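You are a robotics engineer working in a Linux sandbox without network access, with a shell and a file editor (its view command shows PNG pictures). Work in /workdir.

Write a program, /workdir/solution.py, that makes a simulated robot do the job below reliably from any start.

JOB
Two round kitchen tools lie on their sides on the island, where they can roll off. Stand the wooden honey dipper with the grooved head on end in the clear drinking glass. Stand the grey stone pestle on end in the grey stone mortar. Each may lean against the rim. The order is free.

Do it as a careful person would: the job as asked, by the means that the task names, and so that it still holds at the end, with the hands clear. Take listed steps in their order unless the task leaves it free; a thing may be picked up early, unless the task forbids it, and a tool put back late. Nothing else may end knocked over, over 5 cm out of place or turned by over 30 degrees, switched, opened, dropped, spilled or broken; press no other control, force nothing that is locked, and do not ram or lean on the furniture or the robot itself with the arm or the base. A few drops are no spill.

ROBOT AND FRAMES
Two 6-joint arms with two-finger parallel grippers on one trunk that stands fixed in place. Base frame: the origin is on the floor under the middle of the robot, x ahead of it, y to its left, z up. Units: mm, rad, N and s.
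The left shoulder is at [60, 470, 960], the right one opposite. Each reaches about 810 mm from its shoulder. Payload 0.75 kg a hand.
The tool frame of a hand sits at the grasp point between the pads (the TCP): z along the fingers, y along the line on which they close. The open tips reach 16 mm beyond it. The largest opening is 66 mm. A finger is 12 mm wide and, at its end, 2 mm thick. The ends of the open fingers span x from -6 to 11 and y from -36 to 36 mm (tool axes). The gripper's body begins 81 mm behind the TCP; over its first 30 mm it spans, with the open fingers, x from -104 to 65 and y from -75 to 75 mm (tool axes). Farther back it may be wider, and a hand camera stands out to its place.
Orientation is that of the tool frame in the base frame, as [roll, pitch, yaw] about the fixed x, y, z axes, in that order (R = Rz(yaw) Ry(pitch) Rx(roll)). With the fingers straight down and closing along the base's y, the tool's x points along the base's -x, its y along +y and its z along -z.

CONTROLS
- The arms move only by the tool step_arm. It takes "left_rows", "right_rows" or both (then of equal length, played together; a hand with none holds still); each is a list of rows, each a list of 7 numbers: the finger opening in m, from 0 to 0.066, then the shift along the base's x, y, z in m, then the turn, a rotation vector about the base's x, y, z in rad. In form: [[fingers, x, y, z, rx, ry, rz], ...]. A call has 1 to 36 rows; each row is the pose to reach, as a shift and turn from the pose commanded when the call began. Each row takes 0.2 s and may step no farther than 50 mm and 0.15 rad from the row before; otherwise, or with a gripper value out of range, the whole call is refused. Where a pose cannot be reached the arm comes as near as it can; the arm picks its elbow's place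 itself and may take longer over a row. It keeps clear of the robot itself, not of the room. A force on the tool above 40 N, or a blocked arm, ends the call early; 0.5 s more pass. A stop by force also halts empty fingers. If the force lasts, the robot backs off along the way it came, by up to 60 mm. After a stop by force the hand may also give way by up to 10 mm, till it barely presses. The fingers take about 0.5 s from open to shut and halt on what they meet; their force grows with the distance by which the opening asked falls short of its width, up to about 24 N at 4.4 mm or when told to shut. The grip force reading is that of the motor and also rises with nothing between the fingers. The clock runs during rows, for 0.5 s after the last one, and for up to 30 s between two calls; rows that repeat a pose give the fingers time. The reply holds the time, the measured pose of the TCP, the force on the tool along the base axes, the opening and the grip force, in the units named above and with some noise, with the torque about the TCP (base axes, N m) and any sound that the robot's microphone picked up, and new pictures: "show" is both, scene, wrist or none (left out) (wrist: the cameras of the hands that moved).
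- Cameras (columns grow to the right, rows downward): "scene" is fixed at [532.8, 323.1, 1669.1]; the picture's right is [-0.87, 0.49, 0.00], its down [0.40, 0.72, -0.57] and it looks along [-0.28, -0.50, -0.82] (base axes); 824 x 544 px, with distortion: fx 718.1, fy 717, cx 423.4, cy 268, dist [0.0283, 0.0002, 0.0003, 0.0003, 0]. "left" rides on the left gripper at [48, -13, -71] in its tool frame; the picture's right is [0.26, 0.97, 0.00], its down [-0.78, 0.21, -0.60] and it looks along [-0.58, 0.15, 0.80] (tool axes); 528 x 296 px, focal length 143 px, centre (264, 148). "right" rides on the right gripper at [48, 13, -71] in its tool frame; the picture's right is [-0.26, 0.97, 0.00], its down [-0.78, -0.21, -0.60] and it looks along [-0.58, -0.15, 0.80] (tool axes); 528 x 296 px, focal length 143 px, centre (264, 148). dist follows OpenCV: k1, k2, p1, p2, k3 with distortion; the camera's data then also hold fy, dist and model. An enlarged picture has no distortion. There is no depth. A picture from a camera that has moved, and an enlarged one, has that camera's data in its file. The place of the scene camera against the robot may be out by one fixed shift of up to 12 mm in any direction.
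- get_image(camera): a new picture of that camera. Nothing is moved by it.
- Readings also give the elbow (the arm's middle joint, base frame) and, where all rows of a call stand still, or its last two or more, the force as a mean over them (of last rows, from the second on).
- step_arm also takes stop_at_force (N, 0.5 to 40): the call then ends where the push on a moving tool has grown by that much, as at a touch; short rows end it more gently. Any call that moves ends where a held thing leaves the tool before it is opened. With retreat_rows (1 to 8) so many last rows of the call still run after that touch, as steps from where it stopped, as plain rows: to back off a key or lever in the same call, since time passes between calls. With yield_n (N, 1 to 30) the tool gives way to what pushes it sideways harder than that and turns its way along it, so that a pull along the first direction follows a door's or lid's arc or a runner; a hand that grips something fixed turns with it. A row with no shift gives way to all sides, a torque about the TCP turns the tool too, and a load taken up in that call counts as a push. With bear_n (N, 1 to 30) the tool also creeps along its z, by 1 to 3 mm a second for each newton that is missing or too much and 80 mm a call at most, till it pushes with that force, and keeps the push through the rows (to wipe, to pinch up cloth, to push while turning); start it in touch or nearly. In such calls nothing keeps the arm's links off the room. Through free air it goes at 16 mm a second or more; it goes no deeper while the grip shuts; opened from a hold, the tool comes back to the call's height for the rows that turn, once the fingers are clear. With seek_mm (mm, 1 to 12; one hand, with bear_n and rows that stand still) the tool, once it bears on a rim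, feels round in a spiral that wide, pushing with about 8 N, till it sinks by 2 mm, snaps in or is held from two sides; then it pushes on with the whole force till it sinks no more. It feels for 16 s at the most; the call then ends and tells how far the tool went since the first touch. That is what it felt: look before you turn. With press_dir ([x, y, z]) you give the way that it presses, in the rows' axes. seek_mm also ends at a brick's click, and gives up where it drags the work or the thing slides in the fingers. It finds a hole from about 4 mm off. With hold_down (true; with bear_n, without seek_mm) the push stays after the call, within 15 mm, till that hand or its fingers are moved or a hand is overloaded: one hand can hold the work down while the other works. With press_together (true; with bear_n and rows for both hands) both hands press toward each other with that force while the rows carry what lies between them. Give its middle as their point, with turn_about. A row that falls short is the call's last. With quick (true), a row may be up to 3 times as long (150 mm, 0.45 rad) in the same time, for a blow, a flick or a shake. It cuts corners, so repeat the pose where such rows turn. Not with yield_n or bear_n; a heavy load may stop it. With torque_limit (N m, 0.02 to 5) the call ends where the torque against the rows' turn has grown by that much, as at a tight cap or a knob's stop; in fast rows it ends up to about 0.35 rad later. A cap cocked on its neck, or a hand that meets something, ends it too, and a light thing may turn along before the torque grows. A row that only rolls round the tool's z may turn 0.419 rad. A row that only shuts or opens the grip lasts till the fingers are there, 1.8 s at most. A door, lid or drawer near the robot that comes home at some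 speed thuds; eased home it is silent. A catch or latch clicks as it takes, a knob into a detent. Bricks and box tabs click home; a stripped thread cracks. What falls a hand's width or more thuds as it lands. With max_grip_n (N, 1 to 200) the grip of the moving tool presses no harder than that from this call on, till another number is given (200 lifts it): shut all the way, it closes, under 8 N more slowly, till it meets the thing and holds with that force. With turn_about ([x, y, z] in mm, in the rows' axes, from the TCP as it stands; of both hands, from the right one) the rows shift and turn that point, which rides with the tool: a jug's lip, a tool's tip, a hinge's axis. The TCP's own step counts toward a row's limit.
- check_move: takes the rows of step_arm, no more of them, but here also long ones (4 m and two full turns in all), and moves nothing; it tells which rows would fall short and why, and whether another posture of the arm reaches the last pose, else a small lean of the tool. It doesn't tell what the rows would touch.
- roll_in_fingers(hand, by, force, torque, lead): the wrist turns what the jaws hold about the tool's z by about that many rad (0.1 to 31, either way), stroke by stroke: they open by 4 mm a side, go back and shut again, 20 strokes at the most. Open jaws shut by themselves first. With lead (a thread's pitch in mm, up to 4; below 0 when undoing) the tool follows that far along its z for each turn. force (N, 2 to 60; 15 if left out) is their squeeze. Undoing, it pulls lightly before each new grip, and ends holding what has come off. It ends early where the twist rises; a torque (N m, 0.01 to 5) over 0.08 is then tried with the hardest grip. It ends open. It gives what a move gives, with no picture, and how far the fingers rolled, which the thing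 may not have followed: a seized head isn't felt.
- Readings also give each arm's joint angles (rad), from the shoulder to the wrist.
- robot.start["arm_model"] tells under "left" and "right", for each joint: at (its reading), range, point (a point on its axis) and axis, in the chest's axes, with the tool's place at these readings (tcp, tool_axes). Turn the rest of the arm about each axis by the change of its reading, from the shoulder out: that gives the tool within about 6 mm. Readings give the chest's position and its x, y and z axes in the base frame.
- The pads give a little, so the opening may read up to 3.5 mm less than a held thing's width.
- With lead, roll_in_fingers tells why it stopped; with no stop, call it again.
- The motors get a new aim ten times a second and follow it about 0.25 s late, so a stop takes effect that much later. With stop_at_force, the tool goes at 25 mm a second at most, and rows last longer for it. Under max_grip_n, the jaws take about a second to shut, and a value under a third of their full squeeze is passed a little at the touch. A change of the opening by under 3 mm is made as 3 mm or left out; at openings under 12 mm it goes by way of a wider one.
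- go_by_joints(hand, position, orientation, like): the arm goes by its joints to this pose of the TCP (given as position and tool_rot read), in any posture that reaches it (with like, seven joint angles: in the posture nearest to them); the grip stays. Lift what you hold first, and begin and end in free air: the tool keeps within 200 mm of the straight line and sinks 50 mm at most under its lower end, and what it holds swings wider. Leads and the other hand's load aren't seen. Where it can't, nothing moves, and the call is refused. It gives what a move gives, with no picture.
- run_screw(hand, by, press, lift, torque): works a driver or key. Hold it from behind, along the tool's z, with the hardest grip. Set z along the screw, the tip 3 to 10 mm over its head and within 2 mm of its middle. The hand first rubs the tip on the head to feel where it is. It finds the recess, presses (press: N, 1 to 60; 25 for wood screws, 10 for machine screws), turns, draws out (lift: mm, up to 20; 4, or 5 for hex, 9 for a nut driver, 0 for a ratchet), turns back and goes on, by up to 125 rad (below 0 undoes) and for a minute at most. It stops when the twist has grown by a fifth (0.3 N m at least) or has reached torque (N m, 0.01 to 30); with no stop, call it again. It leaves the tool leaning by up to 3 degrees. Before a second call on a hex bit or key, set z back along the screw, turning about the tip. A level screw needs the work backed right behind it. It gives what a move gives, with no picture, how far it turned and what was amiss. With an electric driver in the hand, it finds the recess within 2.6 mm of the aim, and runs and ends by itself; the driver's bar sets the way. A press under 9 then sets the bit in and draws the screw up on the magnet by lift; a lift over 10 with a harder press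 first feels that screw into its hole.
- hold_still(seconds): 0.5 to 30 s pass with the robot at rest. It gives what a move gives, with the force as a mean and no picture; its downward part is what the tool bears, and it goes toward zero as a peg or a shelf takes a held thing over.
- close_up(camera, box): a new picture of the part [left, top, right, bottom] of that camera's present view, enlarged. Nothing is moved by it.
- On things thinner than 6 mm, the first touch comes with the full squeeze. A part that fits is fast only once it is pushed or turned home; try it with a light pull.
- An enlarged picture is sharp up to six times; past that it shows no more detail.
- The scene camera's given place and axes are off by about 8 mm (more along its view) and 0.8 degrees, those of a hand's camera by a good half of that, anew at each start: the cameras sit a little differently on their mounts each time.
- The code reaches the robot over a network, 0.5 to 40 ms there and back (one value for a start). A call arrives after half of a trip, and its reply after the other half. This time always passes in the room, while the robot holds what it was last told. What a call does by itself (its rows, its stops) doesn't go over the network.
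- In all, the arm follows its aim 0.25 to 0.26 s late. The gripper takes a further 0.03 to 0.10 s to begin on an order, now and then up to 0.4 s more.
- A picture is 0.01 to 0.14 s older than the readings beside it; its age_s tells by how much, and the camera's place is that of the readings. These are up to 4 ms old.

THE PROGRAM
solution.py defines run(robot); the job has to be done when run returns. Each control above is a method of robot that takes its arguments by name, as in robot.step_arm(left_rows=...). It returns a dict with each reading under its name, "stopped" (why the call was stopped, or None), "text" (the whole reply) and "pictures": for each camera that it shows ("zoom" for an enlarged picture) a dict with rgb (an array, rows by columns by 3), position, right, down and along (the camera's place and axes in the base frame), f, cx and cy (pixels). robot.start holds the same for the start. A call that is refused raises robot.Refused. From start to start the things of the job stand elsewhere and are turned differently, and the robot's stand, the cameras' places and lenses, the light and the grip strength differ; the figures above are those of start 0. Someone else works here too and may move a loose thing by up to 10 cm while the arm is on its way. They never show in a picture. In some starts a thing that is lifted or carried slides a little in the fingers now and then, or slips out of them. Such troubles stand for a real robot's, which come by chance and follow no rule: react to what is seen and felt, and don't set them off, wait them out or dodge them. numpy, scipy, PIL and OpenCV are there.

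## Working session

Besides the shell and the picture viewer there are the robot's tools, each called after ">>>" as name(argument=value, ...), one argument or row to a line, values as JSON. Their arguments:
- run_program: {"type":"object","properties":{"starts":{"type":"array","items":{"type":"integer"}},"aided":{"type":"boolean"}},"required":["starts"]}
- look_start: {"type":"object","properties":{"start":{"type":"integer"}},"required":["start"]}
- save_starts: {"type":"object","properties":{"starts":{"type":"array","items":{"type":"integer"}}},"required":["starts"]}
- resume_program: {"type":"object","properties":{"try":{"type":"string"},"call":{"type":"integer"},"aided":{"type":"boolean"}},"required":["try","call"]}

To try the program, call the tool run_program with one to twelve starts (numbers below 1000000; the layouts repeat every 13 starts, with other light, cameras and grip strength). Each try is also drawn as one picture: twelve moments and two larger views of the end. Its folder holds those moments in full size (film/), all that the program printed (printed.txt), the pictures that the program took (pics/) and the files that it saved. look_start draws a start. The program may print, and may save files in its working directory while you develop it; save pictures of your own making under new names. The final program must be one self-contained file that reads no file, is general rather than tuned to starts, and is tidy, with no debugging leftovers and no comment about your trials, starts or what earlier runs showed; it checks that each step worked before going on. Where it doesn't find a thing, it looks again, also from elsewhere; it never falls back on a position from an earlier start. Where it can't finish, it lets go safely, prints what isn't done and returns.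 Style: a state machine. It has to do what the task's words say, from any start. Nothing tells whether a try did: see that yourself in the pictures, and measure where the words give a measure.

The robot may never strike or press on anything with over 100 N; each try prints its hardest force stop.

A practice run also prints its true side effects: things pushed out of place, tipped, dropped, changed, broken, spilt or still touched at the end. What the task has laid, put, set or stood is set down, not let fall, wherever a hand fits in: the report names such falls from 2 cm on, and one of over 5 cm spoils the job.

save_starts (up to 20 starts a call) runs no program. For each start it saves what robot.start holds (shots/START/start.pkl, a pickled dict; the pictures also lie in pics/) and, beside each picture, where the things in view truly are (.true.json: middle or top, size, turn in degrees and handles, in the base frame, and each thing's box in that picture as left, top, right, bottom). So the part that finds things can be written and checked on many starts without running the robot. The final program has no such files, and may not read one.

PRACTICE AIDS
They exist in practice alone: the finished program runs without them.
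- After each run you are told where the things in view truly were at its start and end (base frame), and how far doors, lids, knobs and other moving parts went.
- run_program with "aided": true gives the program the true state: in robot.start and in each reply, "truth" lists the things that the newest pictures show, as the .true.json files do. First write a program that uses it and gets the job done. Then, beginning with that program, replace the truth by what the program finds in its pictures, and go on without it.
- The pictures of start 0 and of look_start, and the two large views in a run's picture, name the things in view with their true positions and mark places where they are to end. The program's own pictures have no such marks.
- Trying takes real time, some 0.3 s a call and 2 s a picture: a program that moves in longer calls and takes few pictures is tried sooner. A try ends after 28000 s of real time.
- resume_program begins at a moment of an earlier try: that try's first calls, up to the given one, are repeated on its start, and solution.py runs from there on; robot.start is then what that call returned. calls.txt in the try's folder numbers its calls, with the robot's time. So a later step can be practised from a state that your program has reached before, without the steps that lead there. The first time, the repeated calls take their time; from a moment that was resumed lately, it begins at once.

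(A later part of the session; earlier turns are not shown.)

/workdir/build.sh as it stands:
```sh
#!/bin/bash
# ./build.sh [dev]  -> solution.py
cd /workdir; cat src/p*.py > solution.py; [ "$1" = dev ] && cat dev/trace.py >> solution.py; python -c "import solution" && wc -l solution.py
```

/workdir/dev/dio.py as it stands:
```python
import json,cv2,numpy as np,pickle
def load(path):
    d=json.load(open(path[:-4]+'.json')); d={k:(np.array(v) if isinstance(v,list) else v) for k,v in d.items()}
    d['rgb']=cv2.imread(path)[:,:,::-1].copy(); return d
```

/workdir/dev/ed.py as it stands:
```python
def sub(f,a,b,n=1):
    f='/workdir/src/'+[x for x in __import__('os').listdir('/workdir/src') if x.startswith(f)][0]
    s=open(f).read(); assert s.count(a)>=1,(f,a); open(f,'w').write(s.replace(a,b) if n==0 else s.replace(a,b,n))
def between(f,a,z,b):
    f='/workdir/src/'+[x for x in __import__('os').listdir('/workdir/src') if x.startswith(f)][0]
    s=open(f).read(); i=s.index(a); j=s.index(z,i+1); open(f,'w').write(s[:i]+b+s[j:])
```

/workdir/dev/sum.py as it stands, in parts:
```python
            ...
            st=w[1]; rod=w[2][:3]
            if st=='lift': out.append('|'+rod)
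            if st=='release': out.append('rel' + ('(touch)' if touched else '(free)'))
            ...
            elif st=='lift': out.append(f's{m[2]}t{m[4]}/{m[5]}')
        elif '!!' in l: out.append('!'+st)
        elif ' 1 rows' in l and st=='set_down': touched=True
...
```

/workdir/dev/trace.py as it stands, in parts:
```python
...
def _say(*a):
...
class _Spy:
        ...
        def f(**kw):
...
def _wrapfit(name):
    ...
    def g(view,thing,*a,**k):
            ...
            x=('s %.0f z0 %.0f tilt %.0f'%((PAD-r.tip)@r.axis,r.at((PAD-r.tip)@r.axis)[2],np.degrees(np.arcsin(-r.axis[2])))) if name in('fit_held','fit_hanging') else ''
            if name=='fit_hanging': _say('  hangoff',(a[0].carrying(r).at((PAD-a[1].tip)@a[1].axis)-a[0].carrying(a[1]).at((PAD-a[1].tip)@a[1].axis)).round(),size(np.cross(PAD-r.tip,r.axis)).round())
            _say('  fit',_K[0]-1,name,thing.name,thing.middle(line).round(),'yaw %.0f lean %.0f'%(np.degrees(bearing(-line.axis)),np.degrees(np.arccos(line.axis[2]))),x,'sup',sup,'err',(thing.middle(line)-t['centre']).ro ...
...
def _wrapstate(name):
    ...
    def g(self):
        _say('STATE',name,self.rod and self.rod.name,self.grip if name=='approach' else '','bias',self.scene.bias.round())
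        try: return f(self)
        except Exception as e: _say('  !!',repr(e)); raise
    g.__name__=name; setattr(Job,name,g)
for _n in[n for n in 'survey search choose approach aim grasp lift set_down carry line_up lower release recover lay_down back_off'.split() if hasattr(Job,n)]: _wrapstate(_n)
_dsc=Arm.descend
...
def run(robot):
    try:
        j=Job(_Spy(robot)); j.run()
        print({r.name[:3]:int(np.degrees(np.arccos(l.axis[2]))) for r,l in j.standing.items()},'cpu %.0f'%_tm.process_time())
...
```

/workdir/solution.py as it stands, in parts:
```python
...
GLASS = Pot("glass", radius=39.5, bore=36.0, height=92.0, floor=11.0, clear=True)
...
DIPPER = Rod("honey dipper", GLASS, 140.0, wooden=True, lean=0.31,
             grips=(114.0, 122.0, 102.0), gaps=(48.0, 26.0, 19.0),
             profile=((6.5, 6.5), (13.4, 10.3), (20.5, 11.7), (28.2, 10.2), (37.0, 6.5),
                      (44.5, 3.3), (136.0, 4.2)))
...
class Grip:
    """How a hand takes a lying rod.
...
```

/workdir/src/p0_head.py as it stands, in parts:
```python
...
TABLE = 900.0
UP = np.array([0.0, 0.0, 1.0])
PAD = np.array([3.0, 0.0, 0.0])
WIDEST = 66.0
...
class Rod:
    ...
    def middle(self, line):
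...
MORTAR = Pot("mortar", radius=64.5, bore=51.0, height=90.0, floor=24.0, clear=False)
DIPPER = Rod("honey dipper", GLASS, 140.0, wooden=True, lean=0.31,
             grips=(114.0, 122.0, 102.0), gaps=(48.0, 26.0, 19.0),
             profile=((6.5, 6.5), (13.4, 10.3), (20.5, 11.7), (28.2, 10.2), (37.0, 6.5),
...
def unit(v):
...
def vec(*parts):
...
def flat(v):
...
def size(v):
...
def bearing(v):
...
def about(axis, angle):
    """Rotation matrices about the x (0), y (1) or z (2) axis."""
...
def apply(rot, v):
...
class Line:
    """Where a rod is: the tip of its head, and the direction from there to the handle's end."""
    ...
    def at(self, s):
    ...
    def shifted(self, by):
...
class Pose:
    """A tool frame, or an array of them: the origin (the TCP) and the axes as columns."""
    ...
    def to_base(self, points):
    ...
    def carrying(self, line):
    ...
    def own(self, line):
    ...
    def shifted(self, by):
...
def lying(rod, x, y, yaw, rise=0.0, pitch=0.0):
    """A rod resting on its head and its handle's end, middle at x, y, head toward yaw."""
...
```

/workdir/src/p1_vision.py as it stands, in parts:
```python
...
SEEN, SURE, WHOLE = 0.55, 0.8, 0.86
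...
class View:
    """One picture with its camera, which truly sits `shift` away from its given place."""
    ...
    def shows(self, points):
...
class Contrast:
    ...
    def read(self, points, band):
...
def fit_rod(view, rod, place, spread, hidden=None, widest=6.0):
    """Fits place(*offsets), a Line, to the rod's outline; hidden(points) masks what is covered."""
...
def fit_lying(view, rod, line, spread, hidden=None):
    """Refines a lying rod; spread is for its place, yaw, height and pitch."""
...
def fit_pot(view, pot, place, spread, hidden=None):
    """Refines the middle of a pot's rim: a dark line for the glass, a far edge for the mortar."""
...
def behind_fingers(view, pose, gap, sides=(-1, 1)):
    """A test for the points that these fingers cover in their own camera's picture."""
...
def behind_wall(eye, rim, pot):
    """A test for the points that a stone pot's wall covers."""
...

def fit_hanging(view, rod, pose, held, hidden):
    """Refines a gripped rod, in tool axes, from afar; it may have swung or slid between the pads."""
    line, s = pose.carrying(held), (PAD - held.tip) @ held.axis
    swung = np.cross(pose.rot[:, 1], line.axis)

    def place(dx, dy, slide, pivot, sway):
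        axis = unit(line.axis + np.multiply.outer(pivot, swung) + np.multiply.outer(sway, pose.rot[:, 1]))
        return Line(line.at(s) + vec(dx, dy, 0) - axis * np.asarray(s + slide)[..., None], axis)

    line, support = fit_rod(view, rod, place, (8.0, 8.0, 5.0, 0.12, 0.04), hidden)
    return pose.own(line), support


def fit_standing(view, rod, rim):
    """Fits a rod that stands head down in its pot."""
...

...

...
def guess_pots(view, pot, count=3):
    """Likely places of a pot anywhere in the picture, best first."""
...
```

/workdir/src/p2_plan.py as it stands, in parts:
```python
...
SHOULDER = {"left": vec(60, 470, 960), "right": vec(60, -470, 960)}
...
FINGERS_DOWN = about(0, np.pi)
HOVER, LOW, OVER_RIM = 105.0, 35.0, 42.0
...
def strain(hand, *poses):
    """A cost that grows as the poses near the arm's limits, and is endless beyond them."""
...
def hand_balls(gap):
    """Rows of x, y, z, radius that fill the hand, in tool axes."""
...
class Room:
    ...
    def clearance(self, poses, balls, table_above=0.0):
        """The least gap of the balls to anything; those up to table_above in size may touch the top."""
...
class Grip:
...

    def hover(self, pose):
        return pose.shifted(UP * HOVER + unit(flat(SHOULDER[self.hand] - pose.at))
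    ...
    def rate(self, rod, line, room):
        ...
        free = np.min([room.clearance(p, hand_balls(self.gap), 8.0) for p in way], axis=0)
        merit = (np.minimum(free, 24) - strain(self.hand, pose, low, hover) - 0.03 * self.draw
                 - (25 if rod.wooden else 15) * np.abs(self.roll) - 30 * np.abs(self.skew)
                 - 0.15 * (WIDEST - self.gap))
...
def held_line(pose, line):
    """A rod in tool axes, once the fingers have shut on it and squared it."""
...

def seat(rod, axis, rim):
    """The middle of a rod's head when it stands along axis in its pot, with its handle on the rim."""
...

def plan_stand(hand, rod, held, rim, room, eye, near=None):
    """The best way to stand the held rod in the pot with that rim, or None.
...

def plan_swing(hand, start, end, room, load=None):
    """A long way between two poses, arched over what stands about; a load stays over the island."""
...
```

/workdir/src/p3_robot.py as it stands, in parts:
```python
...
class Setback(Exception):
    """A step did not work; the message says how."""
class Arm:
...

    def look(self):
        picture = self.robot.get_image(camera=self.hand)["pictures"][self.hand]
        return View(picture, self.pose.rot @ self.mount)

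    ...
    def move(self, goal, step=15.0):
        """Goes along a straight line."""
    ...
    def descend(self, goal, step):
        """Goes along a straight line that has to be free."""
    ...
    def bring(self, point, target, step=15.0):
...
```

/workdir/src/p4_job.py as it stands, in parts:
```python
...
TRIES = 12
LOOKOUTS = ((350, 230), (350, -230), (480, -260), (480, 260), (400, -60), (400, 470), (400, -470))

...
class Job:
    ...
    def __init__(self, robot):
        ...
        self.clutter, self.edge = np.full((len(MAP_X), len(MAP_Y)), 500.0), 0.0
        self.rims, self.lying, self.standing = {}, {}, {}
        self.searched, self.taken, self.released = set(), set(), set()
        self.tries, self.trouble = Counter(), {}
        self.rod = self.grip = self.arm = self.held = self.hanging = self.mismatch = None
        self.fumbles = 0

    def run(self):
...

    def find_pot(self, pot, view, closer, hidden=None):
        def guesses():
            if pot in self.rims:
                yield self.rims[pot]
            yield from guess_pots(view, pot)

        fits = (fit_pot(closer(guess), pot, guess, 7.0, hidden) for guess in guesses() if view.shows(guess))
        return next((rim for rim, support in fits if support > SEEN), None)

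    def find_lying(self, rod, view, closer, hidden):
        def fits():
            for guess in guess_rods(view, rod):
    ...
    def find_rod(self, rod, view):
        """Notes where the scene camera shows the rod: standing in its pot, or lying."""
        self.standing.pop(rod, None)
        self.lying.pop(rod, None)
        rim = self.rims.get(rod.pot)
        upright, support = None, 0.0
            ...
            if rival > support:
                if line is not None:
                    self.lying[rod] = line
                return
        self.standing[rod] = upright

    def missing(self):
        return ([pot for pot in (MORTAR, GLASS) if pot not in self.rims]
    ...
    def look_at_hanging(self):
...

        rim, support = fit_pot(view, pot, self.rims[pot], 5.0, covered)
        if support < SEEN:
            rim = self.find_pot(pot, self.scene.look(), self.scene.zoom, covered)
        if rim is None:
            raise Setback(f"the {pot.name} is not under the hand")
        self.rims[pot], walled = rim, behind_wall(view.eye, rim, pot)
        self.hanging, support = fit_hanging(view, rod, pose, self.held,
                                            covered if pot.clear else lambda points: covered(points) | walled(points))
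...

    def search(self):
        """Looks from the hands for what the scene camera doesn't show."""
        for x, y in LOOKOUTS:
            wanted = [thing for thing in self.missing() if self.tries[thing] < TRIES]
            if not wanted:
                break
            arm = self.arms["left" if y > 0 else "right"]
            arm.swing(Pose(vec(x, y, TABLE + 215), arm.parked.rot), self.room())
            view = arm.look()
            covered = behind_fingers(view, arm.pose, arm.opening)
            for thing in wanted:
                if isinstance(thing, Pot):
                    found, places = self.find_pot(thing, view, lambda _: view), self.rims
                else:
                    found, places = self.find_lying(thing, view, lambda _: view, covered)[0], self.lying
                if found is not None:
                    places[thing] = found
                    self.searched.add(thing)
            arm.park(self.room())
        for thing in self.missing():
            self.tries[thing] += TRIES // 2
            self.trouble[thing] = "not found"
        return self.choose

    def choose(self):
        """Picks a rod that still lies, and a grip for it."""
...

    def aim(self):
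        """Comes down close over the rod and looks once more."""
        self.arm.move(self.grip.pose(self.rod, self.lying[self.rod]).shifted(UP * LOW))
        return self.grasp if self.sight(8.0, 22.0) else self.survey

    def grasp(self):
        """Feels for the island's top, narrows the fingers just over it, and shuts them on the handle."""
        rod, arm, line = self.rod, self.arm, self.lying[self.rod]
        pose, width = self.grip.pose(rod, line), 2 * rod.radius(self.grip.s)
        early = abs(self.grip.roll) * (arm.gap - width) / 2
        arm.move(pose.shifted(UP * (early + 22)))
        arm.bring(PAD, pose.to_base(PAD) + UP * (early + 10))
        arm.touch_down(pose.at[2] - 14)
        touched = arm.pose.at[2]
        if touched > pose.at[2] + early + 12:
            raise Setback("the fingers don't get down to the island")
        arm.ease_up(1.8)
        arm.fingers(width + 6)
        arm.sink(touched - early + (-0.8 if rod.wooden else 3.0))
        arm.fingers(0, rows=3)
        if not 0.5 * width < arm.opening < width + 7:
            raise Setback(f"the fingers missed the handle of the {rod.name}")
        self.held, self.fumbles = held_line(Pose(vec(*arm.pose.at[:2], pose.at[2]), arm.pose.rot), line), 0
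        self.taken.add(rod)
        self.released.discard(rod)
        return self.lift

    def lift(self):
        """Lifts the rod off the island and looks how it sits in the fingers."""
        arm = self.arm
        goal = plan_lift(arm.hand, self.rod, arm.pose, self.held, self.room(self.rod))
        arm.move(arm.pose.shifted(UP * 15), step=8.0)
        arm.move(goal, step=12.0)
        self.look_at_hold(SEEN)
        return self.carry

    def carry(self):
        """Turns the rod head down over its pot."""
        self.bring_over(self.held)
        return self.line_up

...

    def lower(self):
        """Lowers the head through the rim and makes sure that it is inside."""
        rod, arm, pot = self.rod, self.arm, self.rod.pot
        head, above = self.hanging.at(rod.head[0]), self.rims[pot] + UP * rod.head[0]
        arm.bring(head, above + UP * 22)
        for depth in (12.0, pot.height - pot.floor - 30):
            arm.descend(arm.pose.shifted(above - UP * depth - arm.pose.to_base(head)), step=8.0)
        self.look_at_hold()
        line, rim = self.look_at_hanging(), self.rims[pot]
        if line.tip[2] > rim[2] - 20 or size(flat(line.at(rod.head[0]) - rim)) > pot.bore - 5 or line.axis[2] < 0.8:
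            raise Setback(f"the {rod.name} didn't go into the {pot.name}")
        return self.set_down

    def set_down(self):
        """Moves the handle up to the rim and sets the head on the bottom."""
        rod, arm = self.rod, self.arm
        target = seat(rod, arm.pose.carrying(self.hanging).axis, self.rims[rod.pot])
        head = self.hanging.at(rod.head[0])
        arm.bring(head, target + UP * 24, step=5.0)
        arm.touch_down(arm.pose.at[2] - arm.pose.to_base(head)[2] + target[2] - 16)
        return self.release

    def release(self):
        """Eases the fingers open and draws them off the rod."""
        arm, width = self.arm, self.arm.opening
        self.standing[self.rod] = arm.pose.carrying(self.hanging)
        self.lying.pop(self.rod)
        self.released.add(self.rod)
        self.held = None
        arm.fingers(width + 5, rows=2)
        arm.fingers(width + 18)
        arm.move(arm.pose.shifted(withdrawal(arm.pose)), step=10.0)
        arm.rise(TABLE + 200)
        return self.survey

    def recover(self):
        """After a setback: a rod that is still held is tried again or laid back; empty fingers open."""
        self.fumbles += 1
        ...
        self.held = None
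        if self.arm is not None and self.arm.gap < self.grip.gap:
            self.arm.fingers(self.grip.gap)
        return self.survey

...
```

```bash
cd /workdir && cp -r src /tmp/src_015 && python - <<'E'
import sys; sys.path.insert(0,'dev')
from ed import *
sub('p0','gaps=(48.0, 26.0, 19.0)','gaps=(32.0, 23.0, 18.0)')
# hanging: no slide
between('p1','def fit_hanging','def fit_standing','''def fit_hanging(view, rod, pose, held, hidden):
    """Refines a gripped rod, in tool axes, from afar; it may have swung between the pads."""
    line, s = pose.carrying(held), (PAD - held.tip) @ held.axis
    swung = np.cross(pose.rot[:, 1], line.axis)

    def place(dx, dy, pivot, sway):
        axis = unit(line.axis + np.multiply.outer(pivot, swung) + np.multiply.outer(sway, pose.rot[:, 1]))
        return Line(line.at(s) + vec(dx, dy, 0) - axis * s, axis)

    line, support = fit_rod(view, rod, place, (9.0, 9.0, 0.12, 0.04), hidden)
    return pose.own(line), support


''')
# edge penalty
sub('p2','''        merit = (np.minimum(free, 24) - strain(self.hand, pose, low, hover) - 0.03 * self.draw
''','''        tips = pose.to_base(vec(0, np.array([-0.5, 0.5]) * self.gap, 16))
        dangling = ((tips[..., 0] < room.edge + 10) & (tips[..., 2] < tips[..., ::-1, 2] + 3)).any(axis=-1)
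        merit = (np.minimum(free, 24) - strain(self.hand, pose, low, hover) - 0.03 * self.draw - 20 * dangling
''')
sub('p2','''    def hover(self, pose):''','''    def early(self, rod):
        """How much higher than shut the open fingers meet the island."""
        return abs(self.roll) * (self.gap / 2 - rod.radius(self.s))

    def hover(self, pose):''')
between('p2','def seat(','def plan_stand','''def resting_depth(rod, upright):
    """How far under its pot's rim the middle of a standing rod's head is; upright is its axis' z."""
    s, radius = rod.profile[0]
    return rod.pot.height - rod.pot.floor - radius - (rod.head[0] - s) * upright


def seat(rod, axis, rim):
    """The middle of a rod's head when it stands along axis in its pot, with its handle on the rim."""
    pot, upright = rod.pot, axis[..., 2:]
    depth = resting_depth(rod, upright)
    handle = (depth * np.sqrt(1 - upright ** 2) + rod.radius(85)) / upright
    play = 0.7 * (pot.bore - rod.head[1])
    return rim - UP * depth + unit(flat(axis) + [1e-6, 0, 0]) * np.clip(pot.bore - handle, -play, play)


''')
sub('p2','def plan_swing(','''def plan_lookout(place, room):
    """The hand, and its pose, from which to look at a place on the island; None if out of reach."""
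    spin, lean, back = np.array(list(product(np.radians(np.arange(0, 360, 45)),
                                             (0.0, 0.2, 0.4, 0.6, 0.8), (130, 170, 210)))).T
    best, best_merit = None, -np.inf
    for hand, shoulder in SHOULDER.items():
        rot = about(2, bearing(place - shoulder)) @ about(1, -lean) @ about(2, spin) @ FINGERS_DOWN
        poses = Pose(place - apply(rot, vec(15, 0, back)), rot)
        free = room.clearance(poses, hand_balls(WIDEST))
        merit = np.where(free > 25, -strain(hand, poses) - 20 * lean - 0.1 * abs(back - 170), -np.inf)
        if merit.max() > best_merit:
            best, best_merit = (hand, poses[merit.argmax()]), merit.max()
    return best


def plan_swing(''')

sub('p4','LOOKOUTS = ((350, 230), (350, -230), (480, -260), (480, 260), (400, -60), (400, 470), (400, -470))',
 'LOOKOUTS = [vec(x, y, TABLE) for y in (0, -200, 200, -400, 400) for x in (370, 510)]')
sub('p4','''        self.rims, self.lying, self.standing = {}, {}, {}
''','''        self.rims, self.lying, self.standing, self.glimpsed = {}, {}, {}, {}
''')
sub('p4','''        self.fumbles = 0
''','''        self.fumbles, self.felt = 0, 0.0
''')
between('p4','    def find_pot','    def find_lying','''    def find_pot(self, pot, view, closer, hidden=None):
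        """The middle of the pot's rim, or None; closer(point) gives the picture to measure in."""
        def guesses():
            if pot in self.rims:
                yield self.rims[pot]
            yield from guess_pots(view, pot)

        fits = (fit_pot(closer(guess), pot, guess, 7.0, hidden) for guess in guesses() if view.shows(guess))
        return next((rim for rim, support in fits if support > (SEEN if hidden is None else 0.7)), None)

''')
sub('p4','''        self.standing.pop(rod, None)
        self.lying.pop(rod, None)
''','''        for places in (self.standing, self.lying, self.glimpsed):
            places.pop(rod, None)
''')
sub('p4','''                if line is not None:
                    self.lying[rod] = line
                return''','''                if line is not None:
                    (self.lying if rival > SURE else self.glimpsed)[rod] = line
                return''')
sub('p4','''        rim, support = fit_pot(view, pot, self.rims[pot], 5.0, covered)
        if support < SEEN:
            rim = self.find_pot(pot, self.scene.look(), self.scene.zoom, covered)
        if rim is None:
            raise Setback(f"the {pot.name} is not under the hand")
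        self.rims[pot], walled = rim, behind_wall(view.eye, rim, pot)
''','''        rim, support = fit_pot(view, pot, self.rims[pot], 5.0, covered)
        if support < SEEN:
            rim = self.find_pot(pot, self.scene.look(), self.scene.zoom, covered)
        if rim is not None:
            self.rims[pot] = rim
        walled = behind_wall(view.eye, self.rims[pot], pot)
''')
between('p4','    def search(self)','    def choose','''    def search(self):
        """Looks from the hands for what the scene camera doesn't show clearly."""
        places = [rod.middle(line) for rod, line in self.glimpsed.items()]
        if MORTAR in self.rims:
            rim, eye = self.rims[MORTAR], self.scene.fixed.eye
            places.append(rim + (rim - eye) * MORTAR.height / (eye[2] - rim[2]))
        for place in places + LOOKOUTS:
            wanted = [thing for thing in self.missing() if self.tries[thing] < TRIES]
            lookout = plan_lookout(place, self.room()) if wanted else None
            if lookout is not None:
                arm = self.arms[lookout[0]]
                arm.swing(lookout[1], self.room())
                self.look_for(wanted, arm)
                arm.park(self.room())
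        for thing in self.missing():
            self.tries[thing] += TRIES // 3
            self.trouble[thing] = "not found"
            if thing in self.glimpsed:
                self.lying[thing] = self.glimpsed[thing]
                self.searched.add(thing)
        return self.choose

''')
sub('p4','    def missing(self):','''    def look_for(self, things, arm):
        """Notes those of the things that this hand's camera shows clearly."""
        view = arm.look()
        covered = behind_fingers(view, arm.pose, arm.opening)
        for thing in things:
            if isinstance(thing, Pot):
                rim = self.find_pot(thing, view, lambda _: view, covered)
                if rim is not None:
                    self.rims[thing] = rim
            else:
                line, support = self.find_lying(thing, view, lambda _: view, covered)
                if support > SURE:
                    self.lying[thing] = line
                    self.searched.add(thing)

    def missing(self):''')
between('p4','    def aim(self)','    def lift(self)','''    def aim(self):
        """Comes down close over the rod and looks once more."""
        self.arm.move(self.grip.pose(self.rod, self.lying[self.rod]).shifted(UP * LOW))
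        return self.straddle if self.sight(8.0, 22.0) else self.survey

    def straddle(self):
        """Feels for the island's top with the open fingers, till the handle lies midway between them."""
        rod, arm, grip = self.rod, self.arm, self.grip
        arm.gap = grip.gap
        for _ in range(3):
            line = self.lying[rod]
            pose = grip.pose(rod, line).shifted(UP * grip.early(rod))
            arm.move(pose.shifted(UP * 22))
            arm.bring(PAD, pose.to_base(PAD) + UP * 10)
            arm.touch_down(pose.at[2] - 18)
            self.felt = arm.pose.at[2] - pose.at[2]
            view = arm.look(UP * -self.felt)
            seen, support = fit_lying(view, rod, line, (4.0, 0.05, 1.0, 0.02),
                                      behind_fingers(view, arm.pose, arm.opening))
            arm.ease_up(1.8)
            across = unit(np.cross(UP, line.axis))
            off = (seen.at(grip.s) - line.at(grip.s)) @ across if support > SURE else 0.0
            if abs(off + (pose.at - arm.pose.at) @ across) < (4.0 if rod.wooden else 9.0):
                break
            self.lying[rod] = line.shifted(across * off)
        if self.felt > 17:
            raise Setback("the fingers don't get down to the island")
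        return self.grasp

    def grasp(self):
        """Narrows the fingers just over the island's top, and shuts them on the handle."""
        rod, arm, grip, line = self.rod, self.arm, self.grip, self.lying[self.rod]
        level_shut, width = grip.pose(rod, line).at[2], 2 * rod.radius(grip.s)
        arm.sink(level_shut + self.felt + grip.early(rod) + 1.5)
        arm.fingers(width + 7)
        if arm.opening > width + 11 and grip.gap > width + 12:
            arm.fingers(grip.gap)
            self.grip = replace(grip, gap=width + 12)
            return self.aim
        lowest = level_shut + self.felt + (-0.8 if rod.wooden else 3.0)
        arm.sink(lowest)
        if arm.pose.at[2] > lowest + 5:
            raise Setback(f"a finger rests on the {rod.name}")
        arm.fingers(0, rows=3)
        if not 0.5 * width < arm.opening < width + 7:
            raise Setback(f"the fingers missed the handle of the {rod.name}")
        self.held, self.fumbles = held_line(Pose(arm.pose.at - UP * self.felt, arm.pose.rot), line), 0
        self.taken.add(rod)
        self.released.discard(rod)
        return self.lift

''')
between('p4','    def lower(self)','    def release(self)','''    def lower(self):
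        """Lowers the head through the rim and makes sure that it is inside."""
        rod, arm, pot = self.rod, self.arm, self.rod.pot
        head, above = self.hanging.at(rod.head[0]), self.rims[pot] + UP * rod.head[0]
        arm.bring(head, above + UP * 22)
        for depth in (12.0, pot.height - pot.floor - 30):
            arm.descend(arm.pose.shifted(above - UP * depth - arm.pose.to_base(head)), step=8.0)
        self.look_at_hold()
        line = self.look_at_hanging()
        if size(flat(line.at(rod.head[0]) - self.rims[pot])) > pot.bore - 5 or line.axis[2] < 0.8:
            raise Setback(f"the {rod.name} didn't go into the {pot.name}")
        return self.sound

    def sound(self):
        """Touches the pot's bottom: its height tells how far along the camera's view the rod truly is."""
        rod, arm = self.rod, self.arm
        head = self.hanging.at(rod.head[0])
        bottom = self.rims[rod.pot][2] - resting_depth(rod, arm.pose.carrying(self.hanging).axis[2])
        arm.touch_down(arm.pose.at[2] - arm.pose.to_base(head)[2] + bottom - 24)
        ray = arm.pose.to_base(head) - self.scene.fixed.eye
        lower = arm.pose.to_base(head)[2] - bottom
        if lower > 26:
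            raise Setback(f"the {rod.name} doesn't get down into the {rod.pot.name}")
        self.hanging = self.hanging.shifted(-ray * lower / ray[2] @ arm.pose.rot)
        arm.move(arm.pose.shifted(UP * 14), step=5.0)
        return self.set_down

    def set_down(self):
        """Moves the handle up to the rim and sets the head on the bottom."""
        rod, arm = self.rod, self.arm
        target = seat(rod, arm.pose.carrying(self.hanging).axis, self.rims[rod.pot])
        head = self.hanging.at(rod.head[0])
        arm.bring(head, target + UP * 14, step=5.0)
        arm.touch_down(arm.pose.at[2] - arm.pose.to_base(head)[2] + target[2] - 8)
        return self.release

''')
sub('p4','''        if self.arm is not None and self.arm.gap < self.grip.gap:
''','''        if self.arm is not None and self.arm.gap < self.grip.gap:
            self.arm.ease_up(2.0)
''')
sub('p3','''    def look(self):
        picture = self.robot.get_image(camera=self.hand)["pictures"][self.hand]
        return View(picture, self.pose.rot @ self.mount)''','''    def look(self, shift=0.0):
        """A new picture; shift is how far the hand is known to be from where it is read."""
        picture = self.robot.get_image(camera=self.hand)["pictures"][self.hand]
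        return View(picture, self.pose.rot @ self.mount + shift)''')
s=open('dev/trace.py').read()
s=s.replace("aim grasp lift","aim straddle sound grasp lift")
s=s.replace("""        try: return f(self)
""","""        try:
            h=self.hanging; r=f(self)
            if name=='sound': _say('  sounded',(self.arm.pose.rot@(self.hanging.tip-h.tip)).round())
            if name=='straddle': _say('  felt',self.felt)
            return r
""")
s=s.replace("""            if name=='fit_hanging': _say""","""            if name=='fit_lying' and a[1][0]==4.0: _say('  lateral',(r.at(_J[0].grip.s)-a[0].at(_J[0].grip.s))@unit(np.cross(UP,a[0].axis)),'hand',(_J[0].grip.pose(thing,a[0]).at-_J[0].arm.pose.at)@unit(np.cross(UP,a[0].axis)),'sup',sup)
            if name=='fit_hanging': _say""").replace("j=Job(_Spy(robot)); j.run()","j=_J[0]=Job(_Spy(robot)); j.run()")
open('dev/trace.py','w').write(s)
s=open('dev/sum.py').read()
s=s.replace("        elif '!!' in l","        elif 'lateral' in l: out.append(f'lat{float(w[1])+float(w[3]):.0f}/{w[5][1:]}')\n        elif w[:1]==['felt']: out.append(f'f{float(w[1]):.0f}')\n        elif 'sounded' in l: out.append('S'+l[10:].replace('.0','').replace(' ',''))\n        elif '!!' in l").replace("if st=='lift': out.append('|'+rod)","if st=='straddle': out.append('|'+rod)\n            if st=='search': out.append('SEARCH')")
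open('dev/sum.py','w').write(s)
E
./build.sh dev; OMP_NUM_THREADS=1 python t9.py | cut -c1-60 | paste - - | head -14
```

```text
1508 solution.py
0 pes r 1 100.0 0.34 66.0 0.0 0.0 0.0 | 37 0.86 | 15 0.82 0.	0 hon r 1 122.0 0.34 32.0 0.0 0.0 0.0 | 37 0.66 | 29 0.76 1.
1 pes r 1 100.0 0.5 66.0 0.0 0.0 0.0 | 32 1.11 | 16 0.72 1.0	1 hon l 1 122.0 0.34 32.0 -0.15 0.0 0.0 | 33 0.50 | 29 1.22 
2 pes r 1 100.0 0.34 66.0 0.0 0.0 0.0 | 37 1.28 | 15 0.72 0.	2 hon l 1 122.0 0.5 32.0 0.0 0.0 0.0 | 32 1.18 | 29 0.68 1.0
3 pes r 1 100.0 0.34 66.0 0.0 0.0 0.0 | 37 1.68 | 15 0.92 0.	3 hon r 1 122.0 0.34 32.0 0.0 0.0 0.0 | 25 0.86 | 29 0.63 1.
4 pes r 1 100.0 0.34 66.0 0.0 0.0 0.0 | 28 0.96 | 15 1.02 1.	4 hon l 1 122.0 0.34 32.0 0.15 0.12 35.0 | 33 0.41 | 28 0.60
5 pes r 1 100.0 0.34 66.0 0.0 0.0 0.0 | 37 0.87 | 15 0.87 1.	5 hon l 1 122.0 0.5 32.0 0.0 0.12 0.0 | 27 1.03 | 28 1.07 1.
6 pes r 1 100.0 0.34 66.0 0.0 0.0 0.0 | 37 0.89 | 15 1.24 1.	6 hon l 1 114.0 0.17 32.0 0.15 0.0 0.0 | 26 1.02 | 18 0.78 1
7 pes r 1 100.0 0.34 66.0 0.0 0.0 0.0 | 37 0.52 | 11 0.48 1.	7 hon l 1 122.0 0.5 32.0 0.0 0.0 0.0 | 32 1.13 | 29 0.66 1.0
8 pes r 1 100.0 0.34 66.0 0.0 0.0 0.0 | 37 1.36 | 15 1.23 1.	8 hon r 1 122.0 0.17 32.0 -0.15 0.0 35.0 | 31 0.56 | 27 0.33
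9 pes r 1 100.0 0.5 66.0 0.0 0.0 0.0 | 32 1.27 | 16 0.72 1.0	9 hon l 1 122.0 0.17 32.0 0.3 0.0 35.0 | 30 0.43 | 22 0.87 1
10 pes r 1 100.0 0.34 66.0 0.0 0.0 0.0 | 28 1.55 | 15 0.93 1	10 hon l 1 122.0 0.17 32.0 0.0 0.0 35.0 | 30 0.53 | 21 0.43 
11 pes r -1 100.0 -0.15 46.0 -0.15 0.0 35.0 | 15 0.50 | 6 1.	11 hon r 1 122.0 0.34 32.0 0.3 0.0 35.0 | 28 0.38 | 29 0.42 
12 pes r 1 100.0 0.34 66.0 0.0 0.0 0.0 | 37 1.16 | 15 1.14 1	12 hon l 1 122.0 0.34 32.0 0.0 0.0 0.0 | 37 0.83 | 29 1.22 1
0.4108591079711914	
```

>>> run_program(
  starts=[61,63,64,66,67,68,69,70],
  aided=true,
)

```text
start 61: the program ran to its end; ended at 225 s after 145 calls; force stops 0; side effects: none; picture: runs/016_start61/film.png
truly, at the start (base frame, mm): honey dipper middle [406.0, -46.0, 912.0], turned -124.0 degrees; tumbler top [542.0, 172.0, 912.0], turned 173.0 degrees; pestle middle [409.0, -324.0, 919.0], turned -15.0 degrees; mortar top [556.0, -72.0, 924.0], turned -152.0 degrees; tumbler middle [542.0, 172.0, 946.0], turned 173.0 degrees; mortar middle [556.0, -72.0, 945.0], turned -152.0 degrees
truly, at the end (base frame, mm): honey dipper middle [566.0, 161.0, 975.0], turned 160.0 degrees; pestle middle [588.0, -90.0, 998.0], turned 152.0 degrees; mortar top [556.0, -72.0, 924.0], turned -152.0 degrees; parsley sprig middle [612.0, -478.0, 909.0], turned 94.0 degrees
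aim: the honey dipper is not under the hand
The pestle stands in the mortar.
The honey dipper stands in the glass.
{'pes': 20, 'hon': 24} cpu 35

start 63: the program ran to its end; ended at 231 s after 138 calls; force stops 0; side effects: none; picture: runs/016_start63/film.png
truly, at the start (base frame, mm): honey dipper middle [368.0, -36.0, 912.0], turned -57.0 degrees; pestle middle [504.0, -203.0, 919.0], turned -173.0 degrees; mortar top [547.0, -323.0, 924.0], turned 101.0 degrees; mortar middle [547.0, -323.0, 945.0], turned 101.0 degrees; tumbler middle [509.0, -59.0, 946.0], turned 88.0 degrees; parsley sprig middle [612.0, -478.0, 909.0], turned 94.0 degrees; piece of bread middle [699.0, -74.0, 961.0]; piece of bread middle [699.0, -55.0, 980.0]; piece of bread middle [714.0, -92.0, 971.0]
truly, at the end (base frame, mm): honey dipper middle [498.0, -30.0, 977.0], turned -64.0 degrees; pestle middle [574.0, -301.0, 996.0], turned -149.0 degrees; mortar middle [547.0, -323.0, 945.0], turned 101.0 degrees; parsley sprig middle [612.0, -478.0, 909.0], turned 94.0 degrees
The pestle stands in the mortar.
The honey dipper stands in the glass.
{'pes': 33, 'hon': 19} cpu 40

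start 64: the program ran to its end; ended at 188 s after 123 calls; force stops 0; side effects: none; picture: runs/016_start64/film.png
truly, at the start (base frame, mm): honey dipper middle [400.0, 25.0, 912.0], turned -20.0 degrees; tumbler top [484.0, 202.0, 912.0], turned 40.0 degrees; pestle middle [327.0, -296.0, 919.0], turned 58.0 degrees; mortar top [529.0, -254.0, 924.0], turned -25.0 degrees; mortar middle [529.0, -254.0, 945.0], turned -25.0 degrees; tumbler middle [484.0, 202.0, 946.0], turned 40.0 degrees; parsley sprig middle [562.0, -478.0, 909.0], turned 94.0 degrees; parsley sprig middle [612.0, -435.0, 909.0], turned 86.0 degrees; piece of bread middle [664.0, -92.0, 971.0]; piece of bread middle [649.0, -55.0, 980.0]; piece of bread middle [673.0, -75.0, 968.0]; piece of bread middle [684.0, -104.0, 956.0]; piece of bread middle [649.0, -41.0, 950.0]; piece of bread middle [702.0, -95.0, 968.0]; piece of bread middle [664.0, -24.0, 974.0]; piece of bread middle [655.0, -16.0, 950.0]
truly, at the end (base frame, mm): honey dipper middle [496.0, 182.0, 978.0], turned 118.0 degrees; tumbler top [484.0, 202.0, 912.0], turned 40.0 degrees; pestle middle [535.0, -222.0, 992.0], turned -101.0 degrees; mortar top [529.0, -254.0, 924.0], turned -25.0 degrees; parsley sprig middle [562.0, -478.0, 909.0], turned 94.0 degrees; mortar middle [529.0, -254.0, 945.0], turned -25.0 degrees; tumbler middle [484.0, 202.0, 946.0], turned 40.0 degrees; parsley sprig middle [612.0, -435.0, 909.0], turned 86.0 degrees
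The pestle stands in the mortar.
The honey dipper stands in the glass.
{'pes': 39, 'hon': 21} cpu 29

start 66: the program ran to its end; ended at 178 s after 120 calls; force stops 0; side effects: none; picture: runs/016_start66/film.png
truly, at the start (base frame, mm): honey dipper middle [312.0, 85.0, 912.0], turned -65.0 degrees; pestle middle [316.0, -134.0, 919.0], turned 82.0 degrees; mortar top [514.0, -23.0, 924.0], turned -30.0 degrees; tumbler middle [465.0, 162.0, 946.0], turned -35.0 degrees; mortar middle [514.0, -23.0, 945.0], turned -30.0 degrees; piece of bread middle [649.0, -5.0, 980.0]; piece of bread middle [649.0, -24.0, 961.0]; piece of bread middle [664.0, -42.0, 971.0]; piece of bread middle [673.0, -25.0, 968.0]; piece of bread middle [664.0, 26.0, 974.0]; piece of bread middle [684.0, -54.0, 956.0]; piece of bread middle [687.0, 1.0, 981.0]; piece of bread middle [691.0, 58.0, 977.0]; piece of bread middle [683.0, 51.0, 956.0]; piece of bread middle [691.0, -27.0, 952.0]
truly, at the end (base frame, mm): honey dipper middle [475.0, 142.0, 977.0], turned 123.0 degrees; pestle middle [482.0, -47.0, 995.0], turned 38.0 degrees; mortar top [514.0, -23.0, 924.0], turned -30.0 degrees; parsley sprig middle [562.0, -428.0, 909.0], turned 94.0 degrees; tumbler middle [465.0, 162.0, 946.0], turned -35.0 degrees; parsley sprig middle [612.0, -385.0, 909.0], turned 86.0 degrees
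The pestle stands in the mortar.
The honey dipper stands in the glass.
{'pes': 23, 'hon': 23} cpu 23

start 67: the program ran to its end; ended at 205 s after 143 calls; force stops 0; side effects: none; picture: runs/016_start67/film.png
truly, at the start (base frame, mm): honey dipper middle [351.0, 64.0, 912.0], turned -82.0 degrees; tumbler top [448.0, 91.0, 912.0], turned 138.0 degrees; pestle middle [357.0, -243.0, 919.0], turned -59.0 degrees; mortar top [510.0, -115.0, 924.0], turned 103.0 degrees; tumbler middle [448.0, 91.0, 946.0], turned 138.0 degrees; mortar middle [510.0, -115.0, 945.0], turned 103.0 degrees; parsley sprig middle [562.0, -428.0, 909.0], turned 94.0 degrees; piece of bread middle [649.0, -6.0, 980.0]; piece of bread middle [664.0, 26.0, 974.0]; parsley sprig middle [612.0, -385.0, 909.0], turned 86.0 degrees; piece of bread middle [691.0, 58.0, 977.0]
truly, at the end (base frame, mm): honey dipper middle [457.0, 70.0, 977.0], turned 106.0 degrees; tumbler top [448.0, 91.0, 912.0], turned 138.0 degrees; pestle middle [534.0, -93.0, 992.0], turned -138.0 degrees; parsley sprig middle [562.0, -428.0, 909.0], turned 94.0 degrees
The pestle stands in the mortar.
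The honey dipper stands in the glass.
{'pes': 37, 'hon': 23} cpu 38

start 68: the program ran to its end; ended at 199 s after 133 calls; force stops 0; side effects: none; picture: runs/016_start68/film.png
truly, at the start (base frame, mm): honey dipper middle [390.0, -23.0, 912.0], turned 75.0 degrees; tumbler top [508.0, 120.0, 912.0], turned 24.0 degrees; pestle middle [332.0, -272.0, 919.0], turned -32.0 degrees; mortar top [521.0, -172.0, 924.0], turned 58.0 degrees; mortar middle [521.0, -172.0, 945.0], turned 58.0 degrees; tumbler middle [508.0, 120.0, 946.0], turned 24.0 degrees; piece of bread middle [649.0, -56.0, 980.0]; piece of bread middle [664.0, -92.0, 971.0]; piece of bread middle [659.0, -85.0, 953.0]; piece of bread middle [649.0, -41.0, 950.0]; piece of bread middle [673.0, -75.0, 968.0]; piece of bread middle [664.0, -24.0, 974.0]; piece of bread middle [684.0, -104.0, 956.0]; piece of bread middle [655.0, -16.0, 950.0]; piece of bread middle [687.0, -49.0, 981.0]; piece of bread middle [702.0, -95.0, 968.0]
truly, at the end (base frame, mm): honey dipper middle [478.0, 111.0, 979.0], turned 31.0 degrees; tumbler top [508.0, 120.0, 912.0], turned 24.0 degrees; pestle middle [540.0, -141.0, 996.0], turned -116.0 degrees; parsley sprig middle [562.0, -478.0, 909.0], turned 94.0 degrees; parsley sprig middle [612.0, -435.0, 909.0], turned 86.0 degrees; mortar middle [521.0, -172.0, 945.0], turned 58.0 degrees
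The pestle stands in the mortar.
The honey dipper stands in the glass.
{'pes': 44, 'hon': 14} cpu 30

start 69: the program ran to its end; ended at 165 s after 115 calls; force stops 0; side effects: none; picture: runs/016_start69/film.png
truly, at the start (base frame, mm): honey dipper middle [352.0, -10.0, 912.0], turned -57.0 degrees; pestle middle [334.0, -329.0, 919.0], turned -113.0 degrees; mortar top [515.0, -195.0, 924.0], turned -67.0 degrees; mortar middle [515.0, -195.0, 945.0], turned -67.0 degrees; piece of bread middle [649.0, -105.0, 980.0]; piece of bread middle [649.0, -124.0, 961.0]; tumbler middle [514.0, 79.0, 946.0], turned -12.0 degrees; piece of bread middle [664.0, -142.0, 971.0]; piece of bread middle [673.0, -125.0, 968.0]; piece of bread middle [664.0, -74.0, 974.0]; piece of bread middle [684.0, -154.0, 956.0]; piece of bread middle [687.0, -99.0, 981.0]; piece of bread middle [691.0, -127.0, 952.0]; piece of bread middle [702.0, -145.0, 968.0]; piece of bread middle [694.0, -107.0, 964.0]; piece of bread middle [683.0, -49.0, 956.0]
truly, at the end (base frame, mm): honey dipper middle [527.0, 60.0, 978.0], turned 127.0 degrees; tumbler top [514.0, 79.0, 912.0], turned -12.0 degrees; pestle middle [549.0, -187.0, 995.0], turned -166.0 degrees; mortar top [515.0, -195.0, 924.0], turned -67.0 degrees; parsley sprig middle [562.0, -528.0, 909.0], turned 94.0 degrees; mortar middle [515.0, -195.0, 945.0], turned -67.0 degrees; parsley sprig middle [612.0, -485.0, 909.0], turned 86.0 degrees
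The pestle stands in the mortar.
The honey dipper stands in the glass.
{'pes': 36, 'hon': 21} cpu 22

start 70: the program ran to its end; ended at 184 s after 124 calls; force stops 0; side effects: none; picture: runs/016_start70/film.png
truly, at the start (base frame, mm): honey dipper middle [385.0, -18.0, 912.0], turned -40.0 degrees; tumbler top [414.0, 127.0, 912.0], turned -53.0 degrees; pestle middle [379.0, -175.0, 919.0], turned 64.0 degrees; mortar top [526.0, -177.0, 924.0], turned 5.0 degrees; tumbler middle [414.0, 127.0, 946.0], turned -53.0 degrees; mortar middle [526.0, -177.0, 945.0], turned 5.0 degrees; piece of bread middle [649.0, -56.0, 980.0]; piece of bread middle [673.0, -75.0, 968.0]; piece of bread middle [664.0, -24.0, 974.0]; piece of bread middle [687.0, -49.0, 981.0]; piece of bread middle [702.0, -95.0, 968.0]; piece of bread middle [716.0, -80.0, 982.0]; parsley sprig middle [562.0, -478.0, 909.0], turned 94.0 degrees; piece of bread middle [691.0, 8.0, 977.0]; parsley sprig middle [612.0, -435.0, 909.0], turned 86.0 degrees; glass bowl of bread middle [706.0, -46.0, 946.0], turned -90.0 degrees
truly, at the end (base frame, mm): honey dipper middle [427.0, 109.0, 977.0], turned 130.0 degrees; pestle middle [555.0, -158.0, 994.0], turned -145.0 degrees; parsley sprig middle [562.0, -478.0, 909.0], turned 94.0 degrees; tumbler middle [414.0, 127.0, 946.0], turned -53.0 degrees; parsley sprig middle [612.0, -435.0, 909.0], turned 86.0 degrees; mortar middle [526.0, -177.0, 945.0], turned 5.0 degrees
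The pestle stands in the mortar.
The honey dipper stands in the glass.
{'pes': 41, 'hon': 24} cpu 28
```

```bash
cd /workdir && python dev/sum.py 016 | cut -c1-420
```

```text
61 |pes lat1/.93 f-2 s107t21/0.89 L23[-5,-7,1] L19[-10,-7,-1] S[-0,-0,-0] rel(touch) !aim SEARCH |hon lat-0/.92 f-7 s132t25/0.91 L22[-8,4,-3] L24[-7,5,-4] S[2,-1,3] rel(touch)
63 |pes lat-1/.95 f1 s99t4/0.92 L15[5,11,12] L22[6,11,11] L22[7,10,11] S[-6,-4,-11] rel(touch) |hon lat2/.93 f-3 s132t22/0.92 L17[-4,1,-5] L18[-2,2,-3] S[2,0,3] rel(touch)
64 |pes lat3/.93 f5 s107t25/0.93 L26[3,9,6] L26[4,10,8] S[-1,-6,-8] rel(touch) |hon lat-2/.91 f1 s126t16/0.91 L20[1,1,4] L20[1,2,4] S[-1,-1,-4] rel(touch)
66 |pes lat-1/.93 f3 s110t32/0.91 L15[1,0,-0] L22[1,-0,1] L20[1,-0,1] S[-1,0,-1] rel(touch) |hon lat0/.92 f2 s129t15/0.92 L21[-1,-7,0] L21[0,-7,1] S[-1,1,-2] rel(touch)
67 |pes lat3/.93 f-1 s106t23/0.93 L20[-1,8,1] L16[0,8,1] S[1,1,4] rel(touch) |hon lat-1/.92 lat1/.92 f-0 s130t14/0.91 L20[5,3,-2] L20[3,3,-3] S[1,0,3] rel(touch)
68 |pes lat2/.93 f-1 s104t24/0.91 L32[-1,17,6] L23[-0,16,6] L22[-1,14,5] S[-1,-3,-5] rel(touch) |hon lat1/.92 f4 s129t14/0.92 L13[-0,6,-2] L14[-2,5,-7] S[2,2,8] rel(touch)
69 |pes lat2/.93 f2 s102t20/0.93 L25[9,-0,0] L25[10,-1,2] S[-2,-0,-2] rel(touch) |hon lat-1/.92 f2 s127t14/0.9 L20[5,-5,2] L19[4,-5,3] S[-2,1,-4] rel(touch)
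70 |pes lat0/.93 f-2 s107t25/0.93 L28[-1,-2,-5] L22[-2,-2,-4] L23[-0,-1,-2] S[-3,-3,-5] rel(free) |hon lat2/.92 f-2 s127t15/0.9 L21[2,3,-6] L22[3,3,-6] S[3,-0,5] rel(touch)
```

```bash
cd /workdir; cp -r src /tmp/src_016; cat > dev/fault.py <<'E'

_run0=run
def run(robot):
    d=[t for t in robot.start['truth'] if t['name']=='honey dipper'][0]; x=round(d['centre'][0]) ,round(d['yaw'])
    if x[1]==-57:   # finger past the edge
        object.__setattr__(DIPPER,'gaps',(48.,48.,48.)); r0=Grip.rate
        Grip.rate=lambda s,rod,line,room: r0(s,rod,line,replace(room,edge=0))
    elif x[1] in(94,-65):   # pot believed elsewhere
        l0=Job.lift; done=set()
        def lift(self):
            r=l0(self)
            if self.rod not in done: done.add(self.rod); self.rims[self.rod.pot]=self.rims[self.rod.pot]+(vec(-55,50,0) if x[1]==94 else vec(-30,-75,0))
            return r
        lift.__name__='lift'; Job.lift=lift
    else:   # scene camera misses things
        f0=Job.find_pot; g0=Job.find_lying
        def fp(self,pot,view,closer,hidden=None):
            if not self.taken and view.rgb.shape[1]>600 and pot is (GLASS if x[1]==-82 else MORTAR): return None
            return f0(self,pot,view,closer,hidden)
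        def fl(self,rod,view,closer,hidden):
            if view.rgb.shape[1]>600 and rod not in self.taken and x[1]==75: return None,SEEN
            return g0(self,rod,view,closer,hidden)
        Job.find_pot=fp; Job.find_lying=fl
    _run0(robot)
E
./build.sh dev; cat dev/fault.py >> solution.py
```

```text
1508 solution.py
```

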